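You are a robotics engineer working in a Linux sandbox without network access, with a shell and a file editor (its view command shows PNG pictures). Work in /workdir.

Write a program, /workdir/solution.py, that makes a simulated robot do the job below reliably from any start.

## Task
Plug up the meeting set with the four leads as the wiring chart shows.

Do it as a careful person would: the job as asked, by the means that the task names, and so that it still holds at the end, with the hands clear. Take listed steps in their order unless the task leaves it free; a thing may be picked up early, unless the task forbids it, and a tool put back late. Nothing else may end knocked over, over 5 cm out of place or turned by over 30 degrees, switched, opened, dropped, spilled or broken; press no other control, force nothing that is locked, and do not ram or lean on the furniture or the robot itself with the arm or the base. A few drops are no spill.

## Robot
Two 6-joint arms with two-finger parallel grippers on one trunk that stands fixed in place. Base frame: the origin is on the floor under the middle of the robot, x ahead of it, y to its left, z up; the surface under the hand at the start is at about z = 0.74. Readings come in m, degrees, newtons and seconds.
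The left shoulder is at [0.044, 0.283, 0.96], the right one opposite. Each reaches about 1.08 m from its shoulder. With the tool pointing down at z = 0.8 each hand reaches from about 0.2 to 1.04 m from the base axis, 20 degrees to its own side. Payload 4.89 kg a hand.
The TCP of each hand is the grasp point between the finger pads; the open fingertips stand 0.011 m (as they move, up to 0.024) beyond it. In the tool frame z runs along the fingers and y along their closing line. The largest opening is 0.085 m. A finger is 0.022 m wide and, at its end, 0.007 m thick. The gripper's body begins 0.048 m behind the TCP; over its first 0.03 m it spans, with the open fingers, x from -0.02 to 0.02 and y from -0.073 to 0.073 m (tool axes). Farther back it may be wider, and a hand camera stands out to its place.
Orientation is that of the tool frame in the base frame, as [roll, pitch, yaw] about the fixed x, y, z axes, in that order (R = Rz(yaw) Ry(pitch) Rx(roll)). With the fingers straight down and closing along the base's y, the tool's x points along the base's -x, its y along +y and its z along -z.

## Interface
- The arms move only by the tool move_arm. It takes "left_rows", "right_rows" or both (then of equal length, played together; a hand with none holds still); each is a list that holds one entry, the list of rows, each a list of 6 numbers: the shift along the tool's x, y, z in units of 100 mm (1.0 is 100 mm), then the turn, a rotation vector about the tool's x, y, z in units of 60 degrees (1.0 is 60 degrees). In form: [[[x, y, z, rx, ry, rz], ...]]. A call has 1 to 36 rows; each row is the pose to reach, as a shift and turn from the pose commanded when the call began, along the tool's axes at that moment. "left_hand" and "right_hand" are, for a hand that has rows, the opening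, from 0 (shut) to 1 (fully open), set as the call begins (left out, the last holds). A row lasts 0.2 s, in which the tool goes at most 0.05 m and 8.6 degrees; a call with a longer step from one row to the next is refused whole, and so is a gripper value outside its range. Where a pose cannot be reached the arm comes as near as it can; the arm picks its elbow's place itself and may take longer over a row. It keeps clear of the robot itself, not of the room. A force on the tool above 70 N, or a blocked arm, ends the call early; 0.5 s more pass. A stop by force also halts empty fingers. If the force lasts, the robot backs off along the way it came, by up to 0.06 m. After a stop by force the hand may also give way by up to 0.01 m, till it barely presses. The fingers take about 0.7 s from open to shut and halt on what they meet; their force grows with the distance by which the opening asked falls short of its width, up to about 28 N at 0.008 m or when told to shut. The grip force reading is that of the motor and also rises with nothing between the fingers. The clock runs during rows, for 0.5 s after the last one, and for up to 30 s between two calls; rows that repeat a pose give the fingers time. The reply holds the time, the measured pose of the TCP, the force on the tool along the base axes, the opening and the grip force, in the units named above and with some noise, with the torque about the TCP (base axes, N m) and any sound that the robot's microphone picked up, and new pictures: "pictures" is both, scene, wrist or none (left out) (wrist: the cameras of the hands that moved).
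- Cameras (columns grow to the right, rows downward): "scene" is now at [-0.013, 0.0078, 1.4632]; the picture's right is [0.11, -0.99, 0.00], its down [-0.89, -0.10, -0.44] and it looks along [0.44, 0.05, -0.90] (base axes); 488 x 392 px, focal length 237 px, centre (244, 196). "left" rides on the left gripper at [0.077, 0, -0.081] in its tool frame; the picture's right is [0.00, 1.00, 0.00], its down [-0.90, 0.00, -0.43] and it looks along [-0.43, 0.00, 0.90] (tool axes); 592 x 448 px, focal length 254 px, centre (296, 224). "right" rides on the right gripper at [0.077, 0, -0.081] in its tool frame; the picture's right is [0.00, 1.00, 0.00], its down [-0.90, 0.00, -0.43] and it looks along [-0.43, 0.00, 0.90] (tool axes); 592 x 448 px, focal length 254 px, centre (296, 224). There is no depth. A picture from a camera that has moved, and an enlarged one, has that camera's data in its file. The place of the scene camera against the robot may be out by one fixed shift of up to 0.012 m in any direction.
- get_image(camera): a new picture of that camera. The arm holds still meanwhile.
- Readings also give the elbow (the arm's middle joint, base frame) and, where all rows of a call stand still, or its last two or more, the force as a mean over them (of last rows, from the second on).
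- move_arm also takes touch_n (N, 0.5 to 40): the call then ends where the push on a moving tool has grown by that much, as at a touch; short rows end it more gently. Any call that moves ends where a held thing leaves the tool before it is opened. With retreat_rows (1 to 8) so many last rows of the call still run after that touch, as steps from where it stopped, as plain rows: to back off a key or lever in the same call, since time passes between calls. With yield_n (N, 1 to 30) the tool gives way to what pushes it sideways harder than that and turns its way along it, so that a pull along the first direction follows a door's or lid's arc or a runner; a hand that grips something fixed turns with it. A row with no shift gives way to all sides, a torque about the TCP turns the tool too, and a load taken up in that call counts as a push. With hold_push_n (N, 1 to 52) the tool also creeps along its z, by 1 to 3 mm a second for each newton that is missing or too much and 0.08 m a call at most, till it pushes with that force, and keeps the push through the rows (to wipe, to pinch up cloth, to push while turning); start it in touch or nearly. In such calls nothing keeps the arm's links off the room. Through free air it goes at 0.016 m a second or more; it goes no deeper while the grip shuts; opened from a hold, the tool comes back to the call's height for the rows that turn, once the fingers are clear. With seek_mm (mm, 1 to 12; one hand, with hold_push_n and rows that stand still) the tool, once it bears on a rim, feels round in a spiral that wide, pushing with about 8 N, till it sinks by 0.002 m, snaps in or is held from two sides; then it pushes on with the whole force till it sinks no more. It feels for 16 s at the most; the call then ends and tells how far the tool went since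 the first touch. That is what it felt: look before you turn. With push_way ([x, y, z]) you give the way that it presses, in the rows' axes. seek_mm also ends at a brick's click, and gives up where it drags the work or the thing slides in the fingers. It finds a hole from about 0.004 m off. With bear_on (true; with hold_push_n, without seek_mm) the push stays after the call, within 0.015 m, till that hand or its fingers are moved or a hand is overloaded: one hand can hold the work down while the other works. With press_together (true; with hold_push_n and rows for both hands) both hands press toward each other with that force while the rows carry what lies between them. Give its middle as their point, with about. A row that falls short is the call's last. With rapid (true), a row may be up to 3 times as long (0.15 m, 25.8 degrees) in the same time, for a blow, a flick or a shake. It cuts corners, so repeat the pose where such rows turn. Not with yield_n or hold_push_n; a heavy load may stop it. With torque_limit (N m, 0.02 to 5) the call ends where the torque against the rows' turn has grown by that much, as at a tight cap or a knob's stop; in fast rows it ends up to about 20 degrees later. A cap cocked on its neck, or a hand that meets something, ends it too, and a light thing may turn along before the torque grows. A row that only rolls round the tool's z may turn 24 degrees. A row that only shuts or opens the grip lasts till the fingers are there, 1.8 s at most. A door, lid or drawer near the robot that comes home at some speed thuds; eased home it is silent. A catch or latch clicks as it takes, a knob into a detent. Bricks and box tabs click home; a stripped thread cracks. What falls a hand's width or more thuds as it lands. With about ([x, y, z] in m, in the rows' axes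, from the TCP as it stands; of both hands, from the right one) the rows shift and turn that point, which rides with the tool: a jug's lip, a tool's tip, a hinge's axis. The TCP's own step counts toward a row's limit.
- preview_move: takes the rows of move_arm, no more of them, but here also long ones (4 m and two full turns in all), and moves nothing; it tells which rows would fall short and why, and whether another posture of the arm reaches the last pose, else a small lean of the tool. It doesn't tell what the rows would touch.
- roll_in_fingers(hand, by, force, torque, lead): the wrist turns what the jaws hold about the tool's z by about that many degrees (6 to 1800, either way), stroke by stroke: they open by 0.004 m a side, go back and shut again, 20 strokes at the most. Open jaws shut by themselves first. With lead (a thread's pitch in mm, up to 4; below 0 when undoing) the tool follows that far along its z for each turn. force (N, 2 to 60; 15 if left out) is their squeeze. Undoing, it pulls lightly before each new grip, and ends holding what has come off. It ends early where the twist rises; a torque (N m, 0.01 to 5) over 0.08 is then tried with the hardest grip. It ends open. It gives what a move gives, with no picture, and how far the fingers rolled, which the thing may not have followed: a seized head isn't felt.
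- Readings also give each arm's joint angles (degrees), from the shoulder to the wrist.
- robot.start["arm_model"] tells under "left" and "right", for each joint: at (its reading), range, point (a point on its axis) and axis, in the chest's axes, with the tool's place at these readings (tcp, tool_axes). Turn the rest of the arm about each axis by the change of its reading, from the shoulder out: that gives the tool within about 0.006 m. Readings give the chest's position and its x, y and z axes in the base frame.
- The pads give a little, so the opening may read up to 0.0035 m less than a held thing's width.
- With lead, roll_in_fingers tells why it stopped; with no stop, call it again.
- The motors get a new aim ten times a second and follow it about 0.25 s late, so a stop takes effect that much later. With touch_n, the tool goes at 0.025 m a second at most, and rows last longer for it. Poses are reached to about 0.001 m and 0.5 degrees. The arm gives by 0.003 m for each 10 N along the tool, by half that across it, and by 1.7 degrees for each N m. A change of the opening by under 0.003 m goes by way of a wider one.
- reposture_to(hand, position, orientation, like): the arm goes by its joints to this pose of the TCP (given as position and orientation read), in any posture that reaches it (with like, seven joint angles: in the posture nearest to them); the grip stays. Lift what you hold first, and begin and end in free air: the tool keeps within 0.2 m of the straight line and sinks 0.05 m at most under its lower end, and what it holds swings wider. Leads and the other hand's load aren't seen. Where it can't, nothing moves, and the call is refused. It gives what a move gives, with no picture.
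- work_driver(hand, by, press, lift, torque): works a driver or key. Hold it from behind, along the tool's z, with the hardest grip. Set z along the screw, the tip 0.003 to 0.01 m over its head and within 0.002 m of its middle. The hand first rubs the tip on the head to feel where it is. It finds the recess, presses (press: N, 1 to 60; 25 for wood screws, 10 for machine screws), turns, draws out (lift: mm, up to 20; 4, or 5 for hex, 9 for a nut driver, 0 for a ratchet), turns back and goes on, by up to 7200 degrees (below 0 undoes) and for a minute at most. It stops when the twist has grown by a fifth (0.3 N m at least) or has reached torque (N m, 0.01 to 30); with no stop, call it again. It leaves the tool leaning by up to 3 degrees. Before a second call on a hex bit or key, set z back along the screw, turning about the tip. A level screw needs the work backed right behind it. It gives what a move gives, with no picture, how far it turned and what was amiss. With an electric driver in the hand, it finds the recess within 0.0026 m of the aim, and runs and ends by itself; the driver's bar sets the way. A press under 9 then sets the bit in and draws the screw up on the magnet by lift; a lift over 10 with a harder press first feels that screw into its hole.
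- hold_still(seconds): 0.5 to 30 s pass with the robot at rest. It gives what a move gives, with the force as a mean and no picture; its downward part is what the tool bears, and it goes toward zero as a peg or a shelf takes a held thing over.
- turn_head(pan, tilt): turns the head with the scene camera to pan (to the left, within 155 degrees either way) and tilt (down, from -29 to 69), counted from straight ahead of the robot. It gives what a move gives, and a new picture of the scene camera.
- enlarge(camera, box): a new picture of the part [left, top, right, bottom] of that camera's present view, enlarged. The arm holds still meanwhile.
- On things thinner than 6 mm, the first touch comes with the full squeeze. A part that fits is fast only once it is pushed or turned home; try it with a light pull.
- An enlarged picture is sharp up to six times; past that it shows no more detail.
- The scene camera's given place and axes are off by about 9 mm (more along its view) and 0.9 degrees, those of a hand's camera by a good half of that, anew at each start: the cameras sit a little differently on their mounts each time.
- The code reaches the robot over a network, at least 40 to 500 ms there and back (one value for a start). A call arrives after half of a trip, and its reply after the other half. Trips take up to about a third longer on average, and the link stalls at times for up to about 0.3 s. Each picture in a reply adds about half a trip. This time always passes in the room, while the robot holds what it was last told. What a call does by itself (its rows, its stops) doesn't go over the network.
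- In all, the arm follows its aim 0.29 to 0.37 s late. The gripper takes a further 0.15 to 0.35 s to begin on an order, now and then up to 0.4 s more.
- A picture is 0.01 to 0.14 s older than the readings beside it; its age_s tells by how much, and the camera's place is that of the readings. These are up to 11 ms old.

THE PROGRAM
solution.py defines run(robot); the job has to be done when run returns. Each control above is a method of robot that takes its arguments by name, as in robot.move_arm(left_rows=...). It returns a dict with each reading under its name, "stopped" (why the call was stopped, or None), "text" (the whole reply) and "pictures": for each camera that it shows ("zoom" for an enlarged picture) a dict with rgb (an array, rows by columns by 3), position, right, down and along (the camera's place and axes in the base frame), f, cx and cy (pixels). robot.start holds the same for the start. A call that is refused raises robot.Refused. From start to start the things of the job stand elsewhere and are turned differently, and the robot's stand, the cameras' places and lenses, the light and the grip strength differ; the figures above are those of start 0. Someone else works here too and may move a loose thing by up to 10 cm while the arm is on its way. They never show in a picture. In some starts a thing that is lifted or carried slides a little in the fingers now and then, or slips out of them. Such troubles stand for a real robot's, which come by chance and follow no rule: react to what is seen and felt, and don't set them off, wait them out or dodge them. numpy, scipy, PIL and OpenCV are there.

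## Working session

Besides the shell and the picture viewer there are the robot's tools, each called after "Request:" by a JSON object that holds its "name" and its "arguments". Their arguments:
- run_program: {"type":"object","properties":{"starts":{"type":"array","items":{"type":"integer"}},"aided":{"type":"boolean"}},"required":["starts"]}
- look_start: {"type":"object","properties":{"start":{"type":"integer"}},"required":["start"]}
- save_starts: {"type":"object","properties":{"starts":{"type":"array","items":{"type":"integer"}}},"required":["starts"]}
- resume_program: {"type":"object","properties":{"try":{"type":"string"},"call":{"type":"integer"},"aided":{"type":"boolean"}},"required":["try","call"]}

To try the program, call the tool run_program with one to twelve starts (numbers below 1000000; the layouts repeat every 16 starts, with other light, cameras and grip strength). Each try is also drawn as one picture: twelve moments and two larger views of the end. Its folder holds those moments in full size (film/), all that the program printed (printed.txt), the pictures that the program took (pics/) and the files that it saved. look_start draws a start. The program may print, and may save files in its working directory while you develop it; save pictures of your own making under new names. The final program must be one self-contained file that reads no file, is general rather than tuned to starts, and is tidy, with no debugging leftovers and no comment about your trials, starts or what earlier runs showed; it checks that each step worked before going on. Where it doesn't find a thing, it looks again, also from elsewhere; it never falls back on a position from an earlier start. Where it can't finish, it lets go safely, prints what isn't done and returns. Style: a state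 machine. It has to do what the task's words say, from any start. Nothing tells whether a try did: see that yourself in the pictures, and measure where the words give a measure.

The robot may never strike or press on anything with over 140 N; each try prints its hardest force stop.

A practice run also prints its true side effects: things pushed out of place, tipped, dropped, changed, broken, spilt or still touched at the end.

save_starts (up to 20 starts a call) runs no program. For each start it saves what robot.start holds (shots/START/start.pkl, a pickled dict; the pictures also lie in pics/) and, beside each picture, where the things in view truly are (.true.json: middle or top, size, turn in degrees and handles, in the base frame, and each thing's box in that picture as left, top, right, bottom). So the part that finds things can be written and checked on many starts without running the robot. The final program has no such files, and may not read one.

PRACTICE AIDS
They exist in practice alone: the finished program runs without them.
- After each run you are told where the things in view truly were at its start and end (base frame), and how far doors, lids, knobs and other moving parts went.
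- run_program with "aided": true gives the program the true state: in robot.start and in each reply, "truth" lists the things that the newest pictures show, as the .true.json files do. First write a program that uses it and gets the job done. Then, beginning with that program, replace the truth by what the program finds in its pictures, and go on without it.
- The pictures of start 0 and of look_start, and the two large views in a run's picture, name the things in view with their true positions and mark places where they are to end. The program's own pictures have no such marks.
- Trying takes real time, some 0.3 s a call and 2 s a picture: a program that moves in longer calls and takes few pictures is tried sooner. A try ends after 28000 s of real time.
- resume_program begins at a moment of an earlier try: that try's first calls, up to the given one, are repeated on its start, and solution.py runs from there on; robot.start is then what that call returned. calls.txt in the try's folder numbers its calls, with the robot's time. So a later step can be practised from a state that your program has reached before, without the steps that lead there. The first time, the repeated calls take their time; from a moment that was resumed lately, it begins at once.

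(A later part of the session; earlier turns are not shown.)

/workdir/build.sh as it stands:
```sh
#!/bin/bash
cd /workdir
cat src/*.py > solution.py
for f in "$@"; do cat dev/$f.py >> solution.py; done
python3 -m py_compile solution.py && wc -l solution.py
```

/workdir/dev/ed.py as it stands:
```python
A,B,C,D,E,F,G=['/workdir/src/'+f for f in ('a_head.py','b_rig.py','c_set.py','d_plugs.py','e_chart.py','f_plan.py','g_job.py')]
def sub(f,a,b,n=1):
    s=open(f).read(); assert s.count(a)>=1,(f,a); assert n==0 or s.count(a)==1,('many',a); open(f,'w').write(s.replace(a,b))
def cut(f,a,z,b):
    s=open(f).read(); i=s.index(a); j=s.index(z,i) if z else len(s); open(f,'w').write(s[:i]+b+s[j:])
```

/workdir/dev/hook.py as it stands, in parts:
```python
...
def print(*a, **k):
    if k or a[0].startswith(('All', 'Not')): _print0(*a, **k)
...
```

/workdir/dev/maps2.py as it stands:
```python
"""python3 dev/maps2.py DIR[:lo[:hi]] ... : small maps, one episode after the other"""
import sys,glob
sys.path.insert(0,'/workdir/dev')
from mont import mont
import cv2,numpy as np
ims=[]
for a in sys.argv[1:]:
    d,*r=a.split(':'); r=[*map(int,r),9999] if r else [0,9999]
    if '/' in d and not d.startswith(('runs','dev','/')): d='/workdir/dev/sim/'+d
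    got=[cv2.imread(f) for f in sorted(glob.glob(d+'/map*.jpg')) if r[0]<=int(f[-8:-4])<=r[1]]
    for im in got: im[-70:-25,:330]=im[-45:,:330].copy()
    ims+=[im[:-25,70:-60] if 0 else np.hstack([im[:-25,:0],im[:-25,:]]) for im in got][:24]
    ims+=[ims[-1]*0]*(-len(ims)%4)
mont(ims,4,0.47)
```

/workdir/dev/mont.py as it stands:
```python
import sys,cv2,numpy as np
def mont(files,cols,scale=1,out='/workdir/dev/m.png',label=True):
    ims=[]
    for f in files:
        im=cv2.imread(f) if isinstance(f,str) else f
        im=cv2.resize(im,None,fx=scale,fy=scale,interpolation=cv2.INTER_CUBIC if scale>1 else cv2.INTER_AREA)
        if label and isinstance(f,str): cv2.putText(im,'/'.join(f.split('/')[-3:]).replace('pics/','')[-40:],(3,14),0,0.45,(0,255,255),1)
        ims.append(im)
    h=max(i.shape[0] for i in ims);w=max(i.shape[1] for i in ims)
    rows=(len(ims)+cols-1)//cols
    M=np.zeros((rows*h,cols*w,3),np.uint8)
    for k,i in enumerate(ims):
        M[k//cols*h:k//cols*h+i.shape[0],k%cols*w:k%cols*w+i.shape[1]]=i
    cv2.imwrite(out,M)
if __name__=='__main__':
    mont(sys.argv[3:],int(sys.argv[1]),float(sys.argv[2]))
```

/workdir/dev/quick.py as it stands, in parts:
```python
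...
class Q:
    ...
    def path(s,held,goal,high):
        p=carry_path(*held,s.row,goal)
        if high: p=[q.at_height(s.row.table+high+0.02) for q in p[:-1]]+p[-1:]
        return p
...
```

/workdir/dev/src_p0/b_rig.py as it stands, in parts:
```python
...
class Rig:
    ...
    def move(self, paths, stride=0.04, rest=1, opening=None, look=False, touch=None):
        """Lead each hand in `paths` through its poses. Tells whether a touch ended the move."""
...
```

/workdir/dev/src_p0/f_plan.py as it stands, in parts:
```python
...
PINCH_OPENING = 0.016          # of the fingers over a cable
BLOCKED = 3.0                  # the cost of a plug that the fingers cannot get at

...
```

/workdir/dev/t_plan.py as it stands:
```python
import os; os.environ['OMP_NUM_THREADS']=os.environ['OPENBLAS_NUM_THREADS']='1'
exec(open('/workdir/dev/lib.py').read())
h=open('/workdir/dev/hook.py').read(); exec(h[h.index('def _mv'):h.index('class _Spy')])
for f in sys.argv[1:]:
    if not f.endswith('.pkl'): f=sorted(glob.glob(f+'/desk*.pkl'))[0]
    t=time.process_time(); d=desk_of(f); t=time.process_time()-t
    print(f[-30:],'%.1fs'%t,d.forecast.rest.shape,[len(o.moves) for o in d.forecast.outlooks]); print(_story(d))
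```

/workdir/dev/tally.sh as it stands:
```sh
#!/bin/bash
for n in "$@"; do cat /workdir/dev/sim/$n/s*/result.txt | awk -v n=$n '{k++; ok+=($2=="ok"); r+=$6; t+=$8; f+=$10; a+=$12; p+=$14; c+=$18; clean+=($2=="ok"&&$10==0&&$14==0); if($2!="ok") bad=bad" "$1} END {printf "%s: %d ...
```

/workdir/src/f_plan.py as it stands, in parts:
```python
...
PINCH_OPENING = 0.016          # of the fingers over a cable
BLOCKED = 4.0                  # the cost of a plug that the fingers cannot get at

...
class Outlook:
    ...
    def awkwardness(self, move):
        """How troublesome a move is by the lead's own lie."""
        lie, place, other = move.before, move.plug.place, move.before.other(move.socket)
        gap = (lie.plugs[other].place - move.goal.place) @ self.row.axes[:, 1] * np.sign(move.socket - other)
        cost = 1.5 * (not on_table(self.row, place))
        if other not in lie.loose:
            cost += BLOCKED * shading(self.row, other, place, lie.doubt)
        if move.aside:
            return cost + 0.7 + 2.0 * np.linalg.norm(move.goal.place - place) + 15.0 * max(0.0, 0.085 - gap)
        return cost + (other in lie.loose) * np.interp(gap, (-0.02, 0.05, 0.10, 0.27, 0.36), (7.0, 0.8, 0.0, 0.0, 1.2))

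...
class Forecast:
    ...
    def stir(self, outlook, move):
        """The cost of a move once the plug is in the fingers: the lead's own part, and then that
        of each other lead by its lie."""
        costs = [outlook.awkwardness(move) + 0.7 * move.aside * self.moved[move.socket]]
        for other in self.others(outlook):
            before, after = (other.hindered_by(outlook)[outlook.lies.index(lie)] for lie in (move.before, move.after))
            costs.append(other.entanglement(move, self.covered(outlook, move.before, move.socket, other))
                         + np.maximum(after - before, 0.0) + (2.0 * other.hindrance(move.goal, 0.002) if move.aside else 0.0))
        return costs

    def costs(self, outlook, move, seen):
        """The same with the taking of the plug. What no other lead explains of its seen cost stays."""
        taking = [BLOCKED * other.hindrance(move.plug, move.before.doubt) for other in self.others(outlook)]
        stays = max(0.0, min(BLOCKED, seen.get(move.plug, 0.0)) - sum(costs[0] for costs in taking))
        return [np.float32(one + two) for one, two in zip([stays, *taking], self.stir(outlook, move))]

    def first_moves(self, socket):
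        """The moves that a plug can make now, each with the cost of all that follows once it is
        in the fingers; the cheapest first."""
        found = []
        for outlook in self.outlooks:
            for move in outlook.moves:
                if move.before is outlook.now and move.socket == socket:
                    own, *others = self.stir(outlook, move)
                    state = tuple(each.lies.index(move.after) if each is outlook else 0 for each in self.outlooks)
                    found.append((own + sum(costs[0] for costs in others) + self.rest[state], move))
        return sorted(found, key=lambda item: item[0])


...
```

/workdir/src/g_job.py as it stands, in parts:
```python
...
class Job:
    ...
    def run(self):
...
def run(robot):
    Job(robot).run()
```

```bash
cd /workdir && python3 - <<'E'
import sys; sys.path.insert(0,'dev')
from ed import *
sub(F,"np.interp(gap, (-0.02, 0.05, 0.10, 0.27, 0.36), (7.0, 0.8, 0.0, 0.0, 1.2))","np.interp(gap, (-0.03, 0.01, 0.05, 0.10, 0.27, 0.36), (7.0, 2.2, 0.6, 0.0, 0.0, 1.2))")
sub(F,"BLOCKED = 4.0 ","BLOCKED = 3.0 ")
sub(F,"+ np.maximum(after - before, 0.0) +","+ 2.5 * np.maximum(after - before, 0.0) +")
E
python3 dev/t_plan.py $(for s in $(seq 0 15); do echo dev/first/L$s.pkl; done) | grep story | cut -c1-200;  rm -rf dev/src_p1 && cp -r src dev/src_p1 && (python3 dev/sim.py p1 dev/src_p1 0:32 > /tmp/p1.log 2>&1; sort -n /tmp/p1.log | awk '$6>11 || $2!="ok" || $14>0'; dev/tally.sh p1)
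```

```text
  story 0>(-70,120):1.8 2:0.7 3:0.4 1:0.8 0:0.4 5:1.8 4:0.2 6:0.5 7:0.0 = 6.7  pile ['r<g']
  story 7>(-105,-100):0.9 5:1.5 0>(-70,120):0.9 2:0.8 4:0.3 6:0.7 7:0.2 3:0.2 1:0.8 0:0.4 = 6.8  pile ['b<g']
  story 0>(-70,120):1.9 2:0.7 3:0.3 1:0.7 0:0.4 5:1.7 4:0.2 6:0.6 7:0.0 = 6.5  pile []
  story 2:0.7 3:0.2 1:0.6 0:0.1 7>(-105,-180):0.8 5:0.0 4:1.6 6:1.2 7:0.2 = 5.5  pile []
  story 5:2.9 7:0.4 3>(-145,0):0.9 0:0.4 2:0.0 3:0.1 1:0.2 6:0.3 4:2.2 = 7.4  pile ['b<y', 'r<g']
  story 7>(-105,-100):0.8 5:1.5 4:0.3 6:0.5 7:0.0 3:0.4 1>(-145,80):2.9 0:0.2 2:0.2 1:0.1 = 6.9  pile ['b<y']
  story 5:0.5 4:0.2 6>(-105,-180):1.6 7:1.5 6:0.0 0>(-70,120):1.2 2:0.7 3:0.2 1:0.7 0:0.4 = 7.2  pile []
  story 0>(-70,120):0.8 2:0.7 3:0.2 1:0.7 0:0.4 7>(-145,-200):0.9 5:0.0 4:1.1 6:0.6 7:0.0 = 5.5  pile []
  story 3>(-105,140):0.9 1:1.4 0:3.0 2:1.0 7>(-105,-100):1.0 5:1.7 3:1.0 4:0.2 6:0.5 7:0.0 = 10.8  pile ['g<b']
  story 0>(-105,100):1.2 4>(-105,-140):0.9 6:2.0 7:3.4 5:1.5 2:3.9 4:0.3 3:0.2 1:0.5 0:0.0 = 13.9  pile ['g<b']
  story 7:0.3 5:0.0 6:0.5 4:0.1 0>(-70,120):1.1 2:0.7 3:0.2 1:0.9 0:0.4 = 4.1  pile []
  story 4>(-145,-80):0.8 7:2.8 5:0.8 2:0.8 3:0.2 1:0.8 0:0.9 4:0.6 6:0.1 = 7.7  pile ['b<g']
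  story 7>(-105,-100):0.9 5:1.5 4:3.3 6:0.5 7:0.0 1>(-105,180):0.8 0:1.8 2:0.0 3:0.1 1:0.0 = 9.0  pile ['b<y', 'r<g']
  story 2:0.6 3:0.2 1:1.0 0:0.6 5:1.4 4:0.2 6>(-70,-200):1.0 7:1.1 6:0.0 = 6.1  pile ['g<r']
  story 3>(-145,80):2.1 0:2.0 2:0.1 5>(-70,0):0.8 4>(-145,-40):1.0 5:1.5 7:0.3 4:0.1 6:0.0 3:0.1 1:0.0 = 8.0  pile ['y<b']
  story 5:1.4 4:0.2 6:0.6 7:0.1 3:0.2 1>(-145,120):1.0 0>(-105,220):1.4 1:0.0 2:0.4 0:0.0 = 5.4  pile []
Still running in the background as job /tmp/bash_jobs.1000/cb920c371003 (pid 9772).
```

```bash
cd /workdir; tail -n +17 /tmp/bash_jobs.1000/cb920c371003/stdout; cat dev/sim/p1/s*/log.txt | grep '!!' | sed 's/[0-9.]* mm//' | sort | uniq -c | sort -rn; (python3 dev/sim.py p1r dev/src_p1 1000:1032 > /tmp/p1r.log 2>&1 &)
```

```text
0 ok home 8 rounds 12 troubles 1 free 0 aside 3 pops 0 slips 1 cpu 63 steps 32479 
1 ok home 8 rounds 12 troubles 0 free 0 aside 4 pops 0 slips 0 cpu 61 steps 33197 
2 ok home 8 rounds 13 troubles 2 free 0 aside 4 pops 0 slips 2 cpu 68 steps 37243 
4 ok home 8 rounds 14 troubles 3 free 1 aside 2 pops 0 slips 1 cpu 69 steps 31362 
5 ok home 8 rounds 12 troubles 1 free 0 aside 3 pops 0 slips 1 cpu 58 steps 32211 
6 ok home 8 rounds 13 troubles 3 free 0 aside 2 pops 0 slips 1 cpu 68 steps 32179 
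9 ok home 8 rounds 17 troubles 1 free 1 aside 8 pops 0 slips 0 cpu 112 steps 45280 
12 ok home 8 rounds 13 troubles 0 free 1 aside 4 pops 0 slips 0 cpu 70 steps 36311 
14 ok home 8 rounds 12 troubles 0 free 0 aside 4 pops 0 slips 0 cpu 63 steps 35674 
15 ok home 8 rounds 12 troubles 0 free 0 aside 4 pops 0 slips 0 cpu 54 steps 31584 
17 ok home 8 rounds 12 troubles 0 free 0 aside 4 pops 0 slips 0 cpu 65 steps 33196 
18 ok home 8 rounds 13 troubles 2 free 0 aside 4 pops 0 slips 2 cpu 77 steps 33397 
20 ok home 8 rounds 13 troubles 1 free 0 aside 4 pops 0 slips 1 cpu 69 steps 35860 
21 ok home 8 rounds 13 troubles 1 free 0 aside 4 pops 0 slips 1 cpu 70 steps 34687 
22 ok home 8 rounds 12 troubles 2 free 0 aside 3 pops 0 slips 2 cpu 57 steps 31252 
25 ok home 8 rounds 14 troubles 1 free 0 aside 5 pops 0 slips 0 cpu 91 steps 39665 
28 ok home 8 rounds 17 troubles 5 free 2 aside 6 pops 0 slips 3 cpu 82 steps 38998 
30 ok home 8 rounds 13 troubles 0 free 0 aside 5 pops 0 slips 0 cpu 73 steps 38343 
31 ok home 8 rounds 13 troubles 1 free 0 aside 4 pops 0 slips 1 cpu 57 steps 32898 
p1: 32/32 ok, clean 27, rounds 11.9 troubles 0.8 free 0.19 aside 3.16 pops 0.00 cpu 63  failed:
     12   !!  carry the held thing left the tool
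      7   !!  lay_down the held thing left the tool
      3   !!  grasp something is under a finger
      2   !!  inspect the plug cannot be taken as it lies
      1   !!  inspect another lead is in the fingers' way
      1   !!  align the plug has moved too far in the fingers
```

```bash
cd /workdir; grep -E "story|plan #|!!" dev/sim/p1/s9/log.txt | cut -c1-150 | sed 's/\[ *[-0-9. ]*\] *\[[-0-9. ]*\].*//' | paste - - | head -20;  python3 dev/maps2.py p1/s9 p1/s12:0:150
```

```text
  story 1>(-105,220):1.3 0:2.4 2>(-105,100):2.7 7>(-105,-100):1.3 5:1.9 3:1.7 1:1.9 2:0.2 4:0.4 6:0.5 7:0.0 = 14.4  pile ['g<b']	  plan #3 SET_ASIDE 1 yellow 
  story 0:2.4 2>(-105,100):2.7 7>(-105,-100):1.3 5:1.9 3:1.6 1:1.3 2:0.2 4:0.4 6:0.5 7:0.0 = 12.2  pile ['g<b']	  plan #20 SEAT 0 blue 
  story 4>(-105,-140):1.0 6:2.2 7:4.8 5:0.9 4:0.3 2>(-105,100):0.9 3:1.4 1:1.1 2:0.0 = 12.7  pile ['g<b', 'y<b']	  plan #38 SET_ASIDE 2 blue 
  story 7>(-105,-100):1.1 5:1.6 4:0.5 6:0.7 7:0.2 3>(-145,80):2.2 1:1.2 2:1.4 3:0.0 = 9.0  pile ['y<b']	  plan #55 SET_ASIDE 7 green 
  story 5:1.6 4:0.5 6:0.7 7:0.2 3>(-145,80):2.2 1:1.2 2:1.4 3:0.0 = 7.9  pile ['y<b']	  plan #72 SEAT 5 green 
  story 3>(-145,80):2.4 1:1.4 2:1.5 3:0.2 4:0.4 6>(-105,-180):1.0 7:1.4 6:0.0 = 8.2  pile ['y<b']	  plan #90 SET_ASIDE 2 blue 
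  !!  lay_down the held thing left the tool	  story 3:1.5 1:1.1 2:0.3 4:0.4 6>(-105,-180):1.0 7:1.4 6:0.0 = 5.8  pile ['y<b']
  plan #105 SEAT 3 yellow 	  story 2:3.3 1:0.2 4:0.4 6>(-105,-180):1.0 7:1.4 6:0.0 = 6.3  pile ['y<b']
  story 2:3.3 1:0.2 4:0.4 6>(-105,-180):1.0 7:1.3 6:0.0 = 6.2  pile ['y<b']	  plan #135 SET_ASIDE 7 green 
  story 2:3.3 1:0.2 4:0.6 6:0.2 7:0.1 = 4.5  pile ['y<b']	  story 2:3.3 1:0.2 4:0.6 6:0.2 7:0.1 = 4.5  pile ['y<b']
  plan #164 SET_ASIDE 4 red 	  story 2:3.3 1:0.2 4:1.1 6:0.2 7:0.1 = 5.0  pile ['y<b']
  story 2:3.3 1:0.2 4:1.1 6:0.2 7:0.1 = 5.0  pile ['g<r', 'y<b']	  plan #193 SET_ASIDE 6 red 
  story 2:3.3 1:0.2 4:0.5 6:0.2 7:0.1 = 4.3  pile ['g<r', 'y<b']	  story 2:3.3 1:0.2 4:0.4 6:0.2 7:0.1 = 4.2  pile ['g<r', 'y<b']
  plan #222 SET_ASIDE 4 red 	  story 2:3.3 1:0.2 4:0.5 6:0.2 7:0.1 = 4.3  pile ['g<r', 'y<b']
  story 2:3.3 1:0.2 4:0.5 6:0.2 7:0.1 = 4.3  pile ['g<r', 'y<b']	  plan #251 SEAT 4 red 
  story 2:3.6 6:0.3 1:0.2 7:1.2 = 5.3  pile ['g<r', 'y<b']	  plan #269 SEAT 6 red 
  story 2:3.4 7:1.8 1:0.1 = 5.3  pile ['g<r', 'y<b']	  plan #287 SEAT 7 green 
  story 2:3.3 1:0.1 = 3.4  pile ['g<r', 'y<b']	  story 2:4.0 1:0.1 = 4.1  pile ['g<r', 'y<b']
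  plan #317 FREE 2 blue 	  story 2:2.4 1:0.1 = 2.5  pile ['g<r']
  story 2:1.9 1:0.1 = 2.0  pile ['g<r']	  plan #340 SEAT 2 blue 
```

View /workdir/dev/m.png

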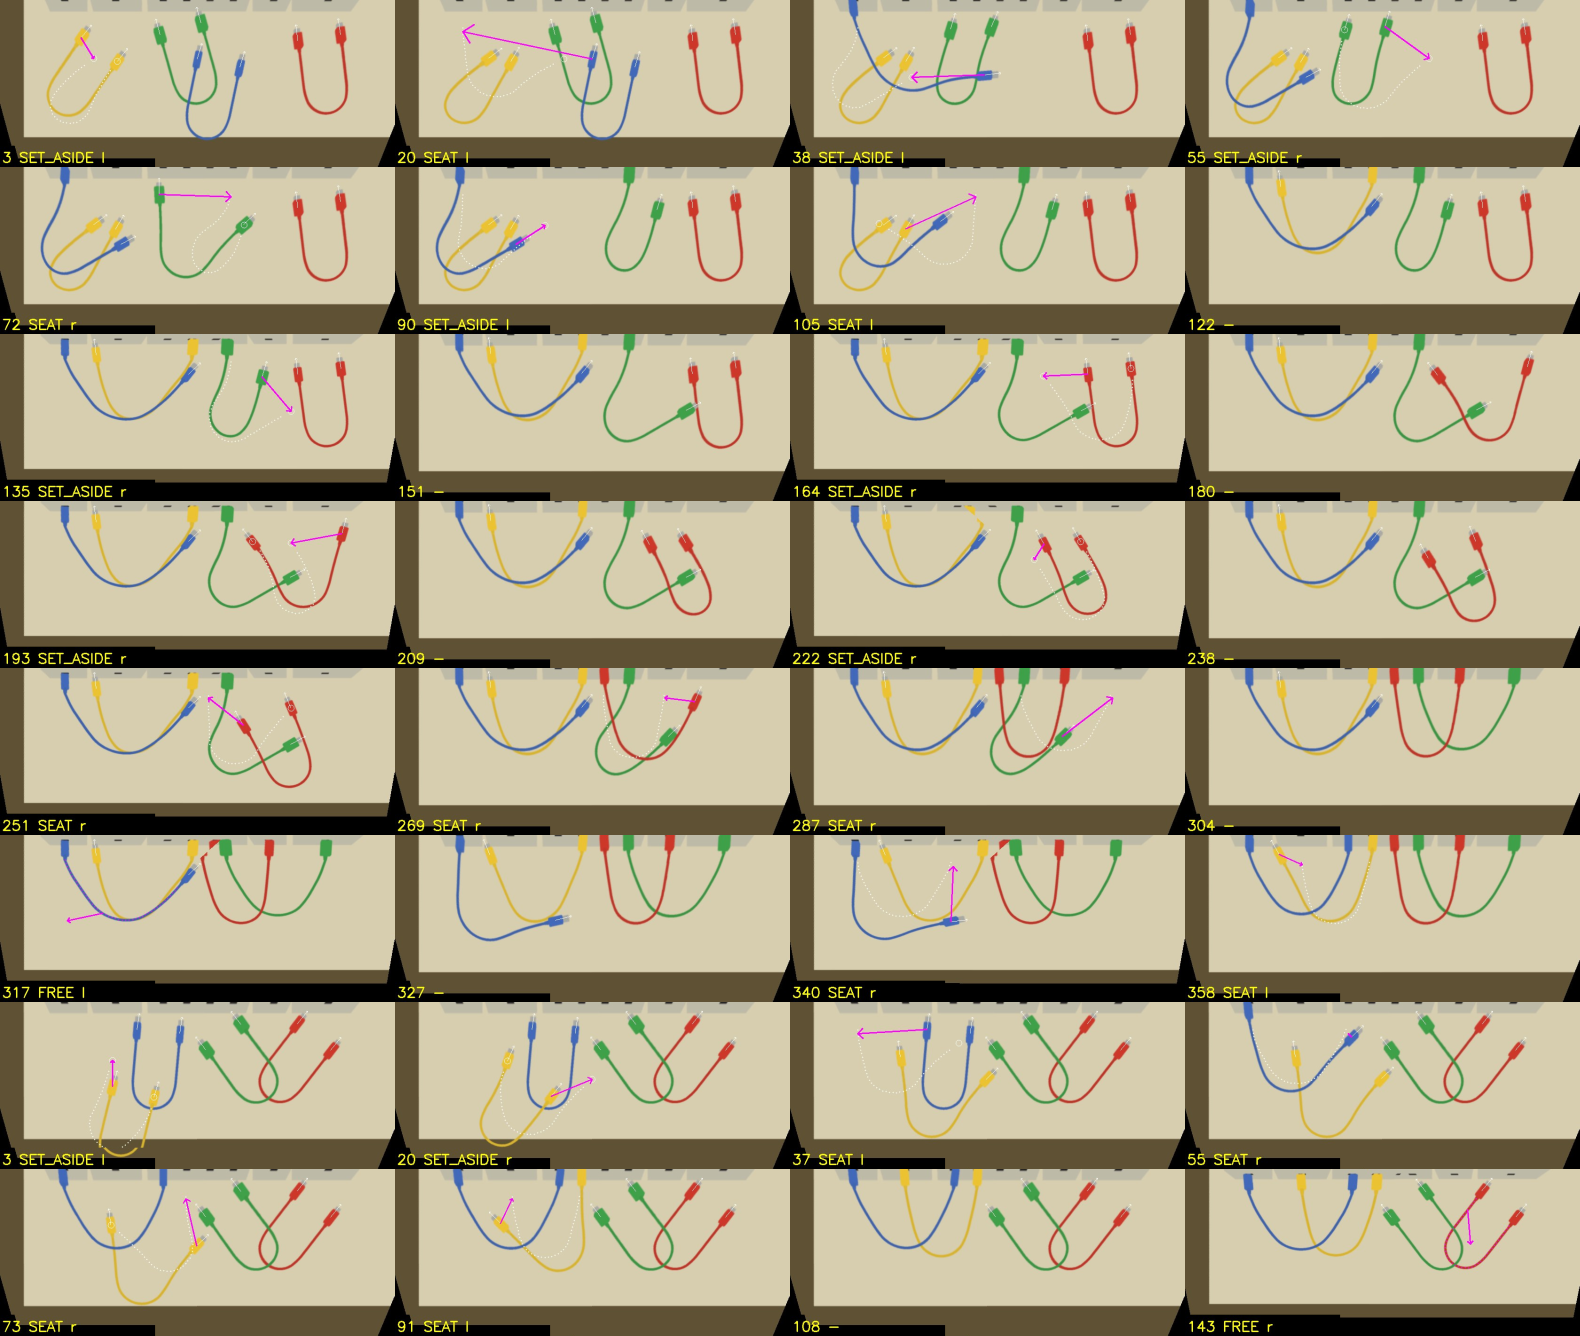

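```bash
cd /workdir && python3 - <<'E'
import sys; sys.path.insert(0,'dev')
from ed import *
sub(F,'''                    state = tuple(each.lies.index(move.after) if each is outlook else 0 for each in self.outlooks)
                    found.append((own + sum(costs[0] for costs in others) + self.rest[state], move))
''','''                    rest = self.rest[tuple(each.lies.index(move.after) if each is outlook else 0 for each in self.outlooks)]
                    idle = move.aside and rest > self.rest.flat[0] - 0.3
                    found.append((own + sum(costs[0] for costs in others) + rest + BLOCKED * idle, move))
''')
E
sleep 570; cat /tmp/p1r.log | wc -l
```

```text
18
```

```bash
cd /workdir; sleep 560; sort -n /tmp/p1r.log | awk '$6>14 || $2!="ok" || $14>0'; dev/tally.sh p1r
```

```text
1002 ok home 8 rounds 15 troubles 2 free 1 aside 3 pops 1 slips 1 cpu 90 steps 41028 
1015 ok home 8 rounds 17 troubles 5 free 2 aside 4 pops 0 slips 0 cpu 101 steps 38888 
1018 ok home 8 rounds 17 troubles 1 free 1 aside 7 pops 0 slips 1 cpu 120 steps 47619 
1020 ok home 8 rounds 15 troubles 2 free 0 aside 6 pops 0 slips 1 cpu 114 steps 37641 
1021 ok home 8 rounds 17 troubles 1 free 1 aside 6 pops 1 slips 0 cpu 149 steps 46906 
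1023 ok home 8 rounds 19 troubles 4 free 3 aside 4 pops 1 slips 1 cpu 129 steps 46289 
1027 ok home 8 rounds 15 troubles 2 free 1 aside 4 pops 0 slips 0 cpu 78 steps 35628 
p1r: 32/32 ok, clean 22, rounds 12.6 troubles 0.8 free 0.44 aside 3.38 pops 0.09 cpu 72  failed:
```

```bash
cd /workdir; /usr/bin/time -v python3 dev/t_plan.py dev/first/L9.pkl dev/first/L8.pkl 2>&1 | grep -E "Maximum res|story" ; python3 - <<'E'
import resource,subprocess
subprocess.run('python3 dev/t_plan.py dev/first/L9.pkl dev/first/L8.pkl >/dev/null',shell=True)
print(resource.getrusage(resource.RUSAGE_CHILDREN).ru_maxrss/1000,'MB')
E
./build.sh hook; rm -rf dev/src_p2; cp -r src dev/src_p2; (J=1 python3 dev/sim.py p2r dev/src_p2 1032:1064 > /tmp/p2r.log 2>&1 &); cat dev/brief.sh
```

```text
314.584 MB
1810 solution.py
#!/bin/bash
for d in "$@"; do echo "== $d: $(grep -E '^  plan|!!|MISS|  END|Traceback|Error|STOP|pop|thud' $d/log.txt | awk '
/^  plan/ {printf "%s%s%s%s ", ($3=="SEAT"?"":$3 ":"), substr($5,1,1), $4, ($0 ~ /run-up/ ? "^" : ""); next}
/!!/ {sub(/^ *!! */,""); printf "[%s] ", $0; next}
/MISS/ {printf "MISS "; next}
/END/ {printf "| %s", $0; next}
/pop/ {printf "POP(%s) ", $1; next}
/thud/ {printf "THUD(%s) ", $1; next}
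{printf "{%s} ", substr($0,1,150)}')"; done
```

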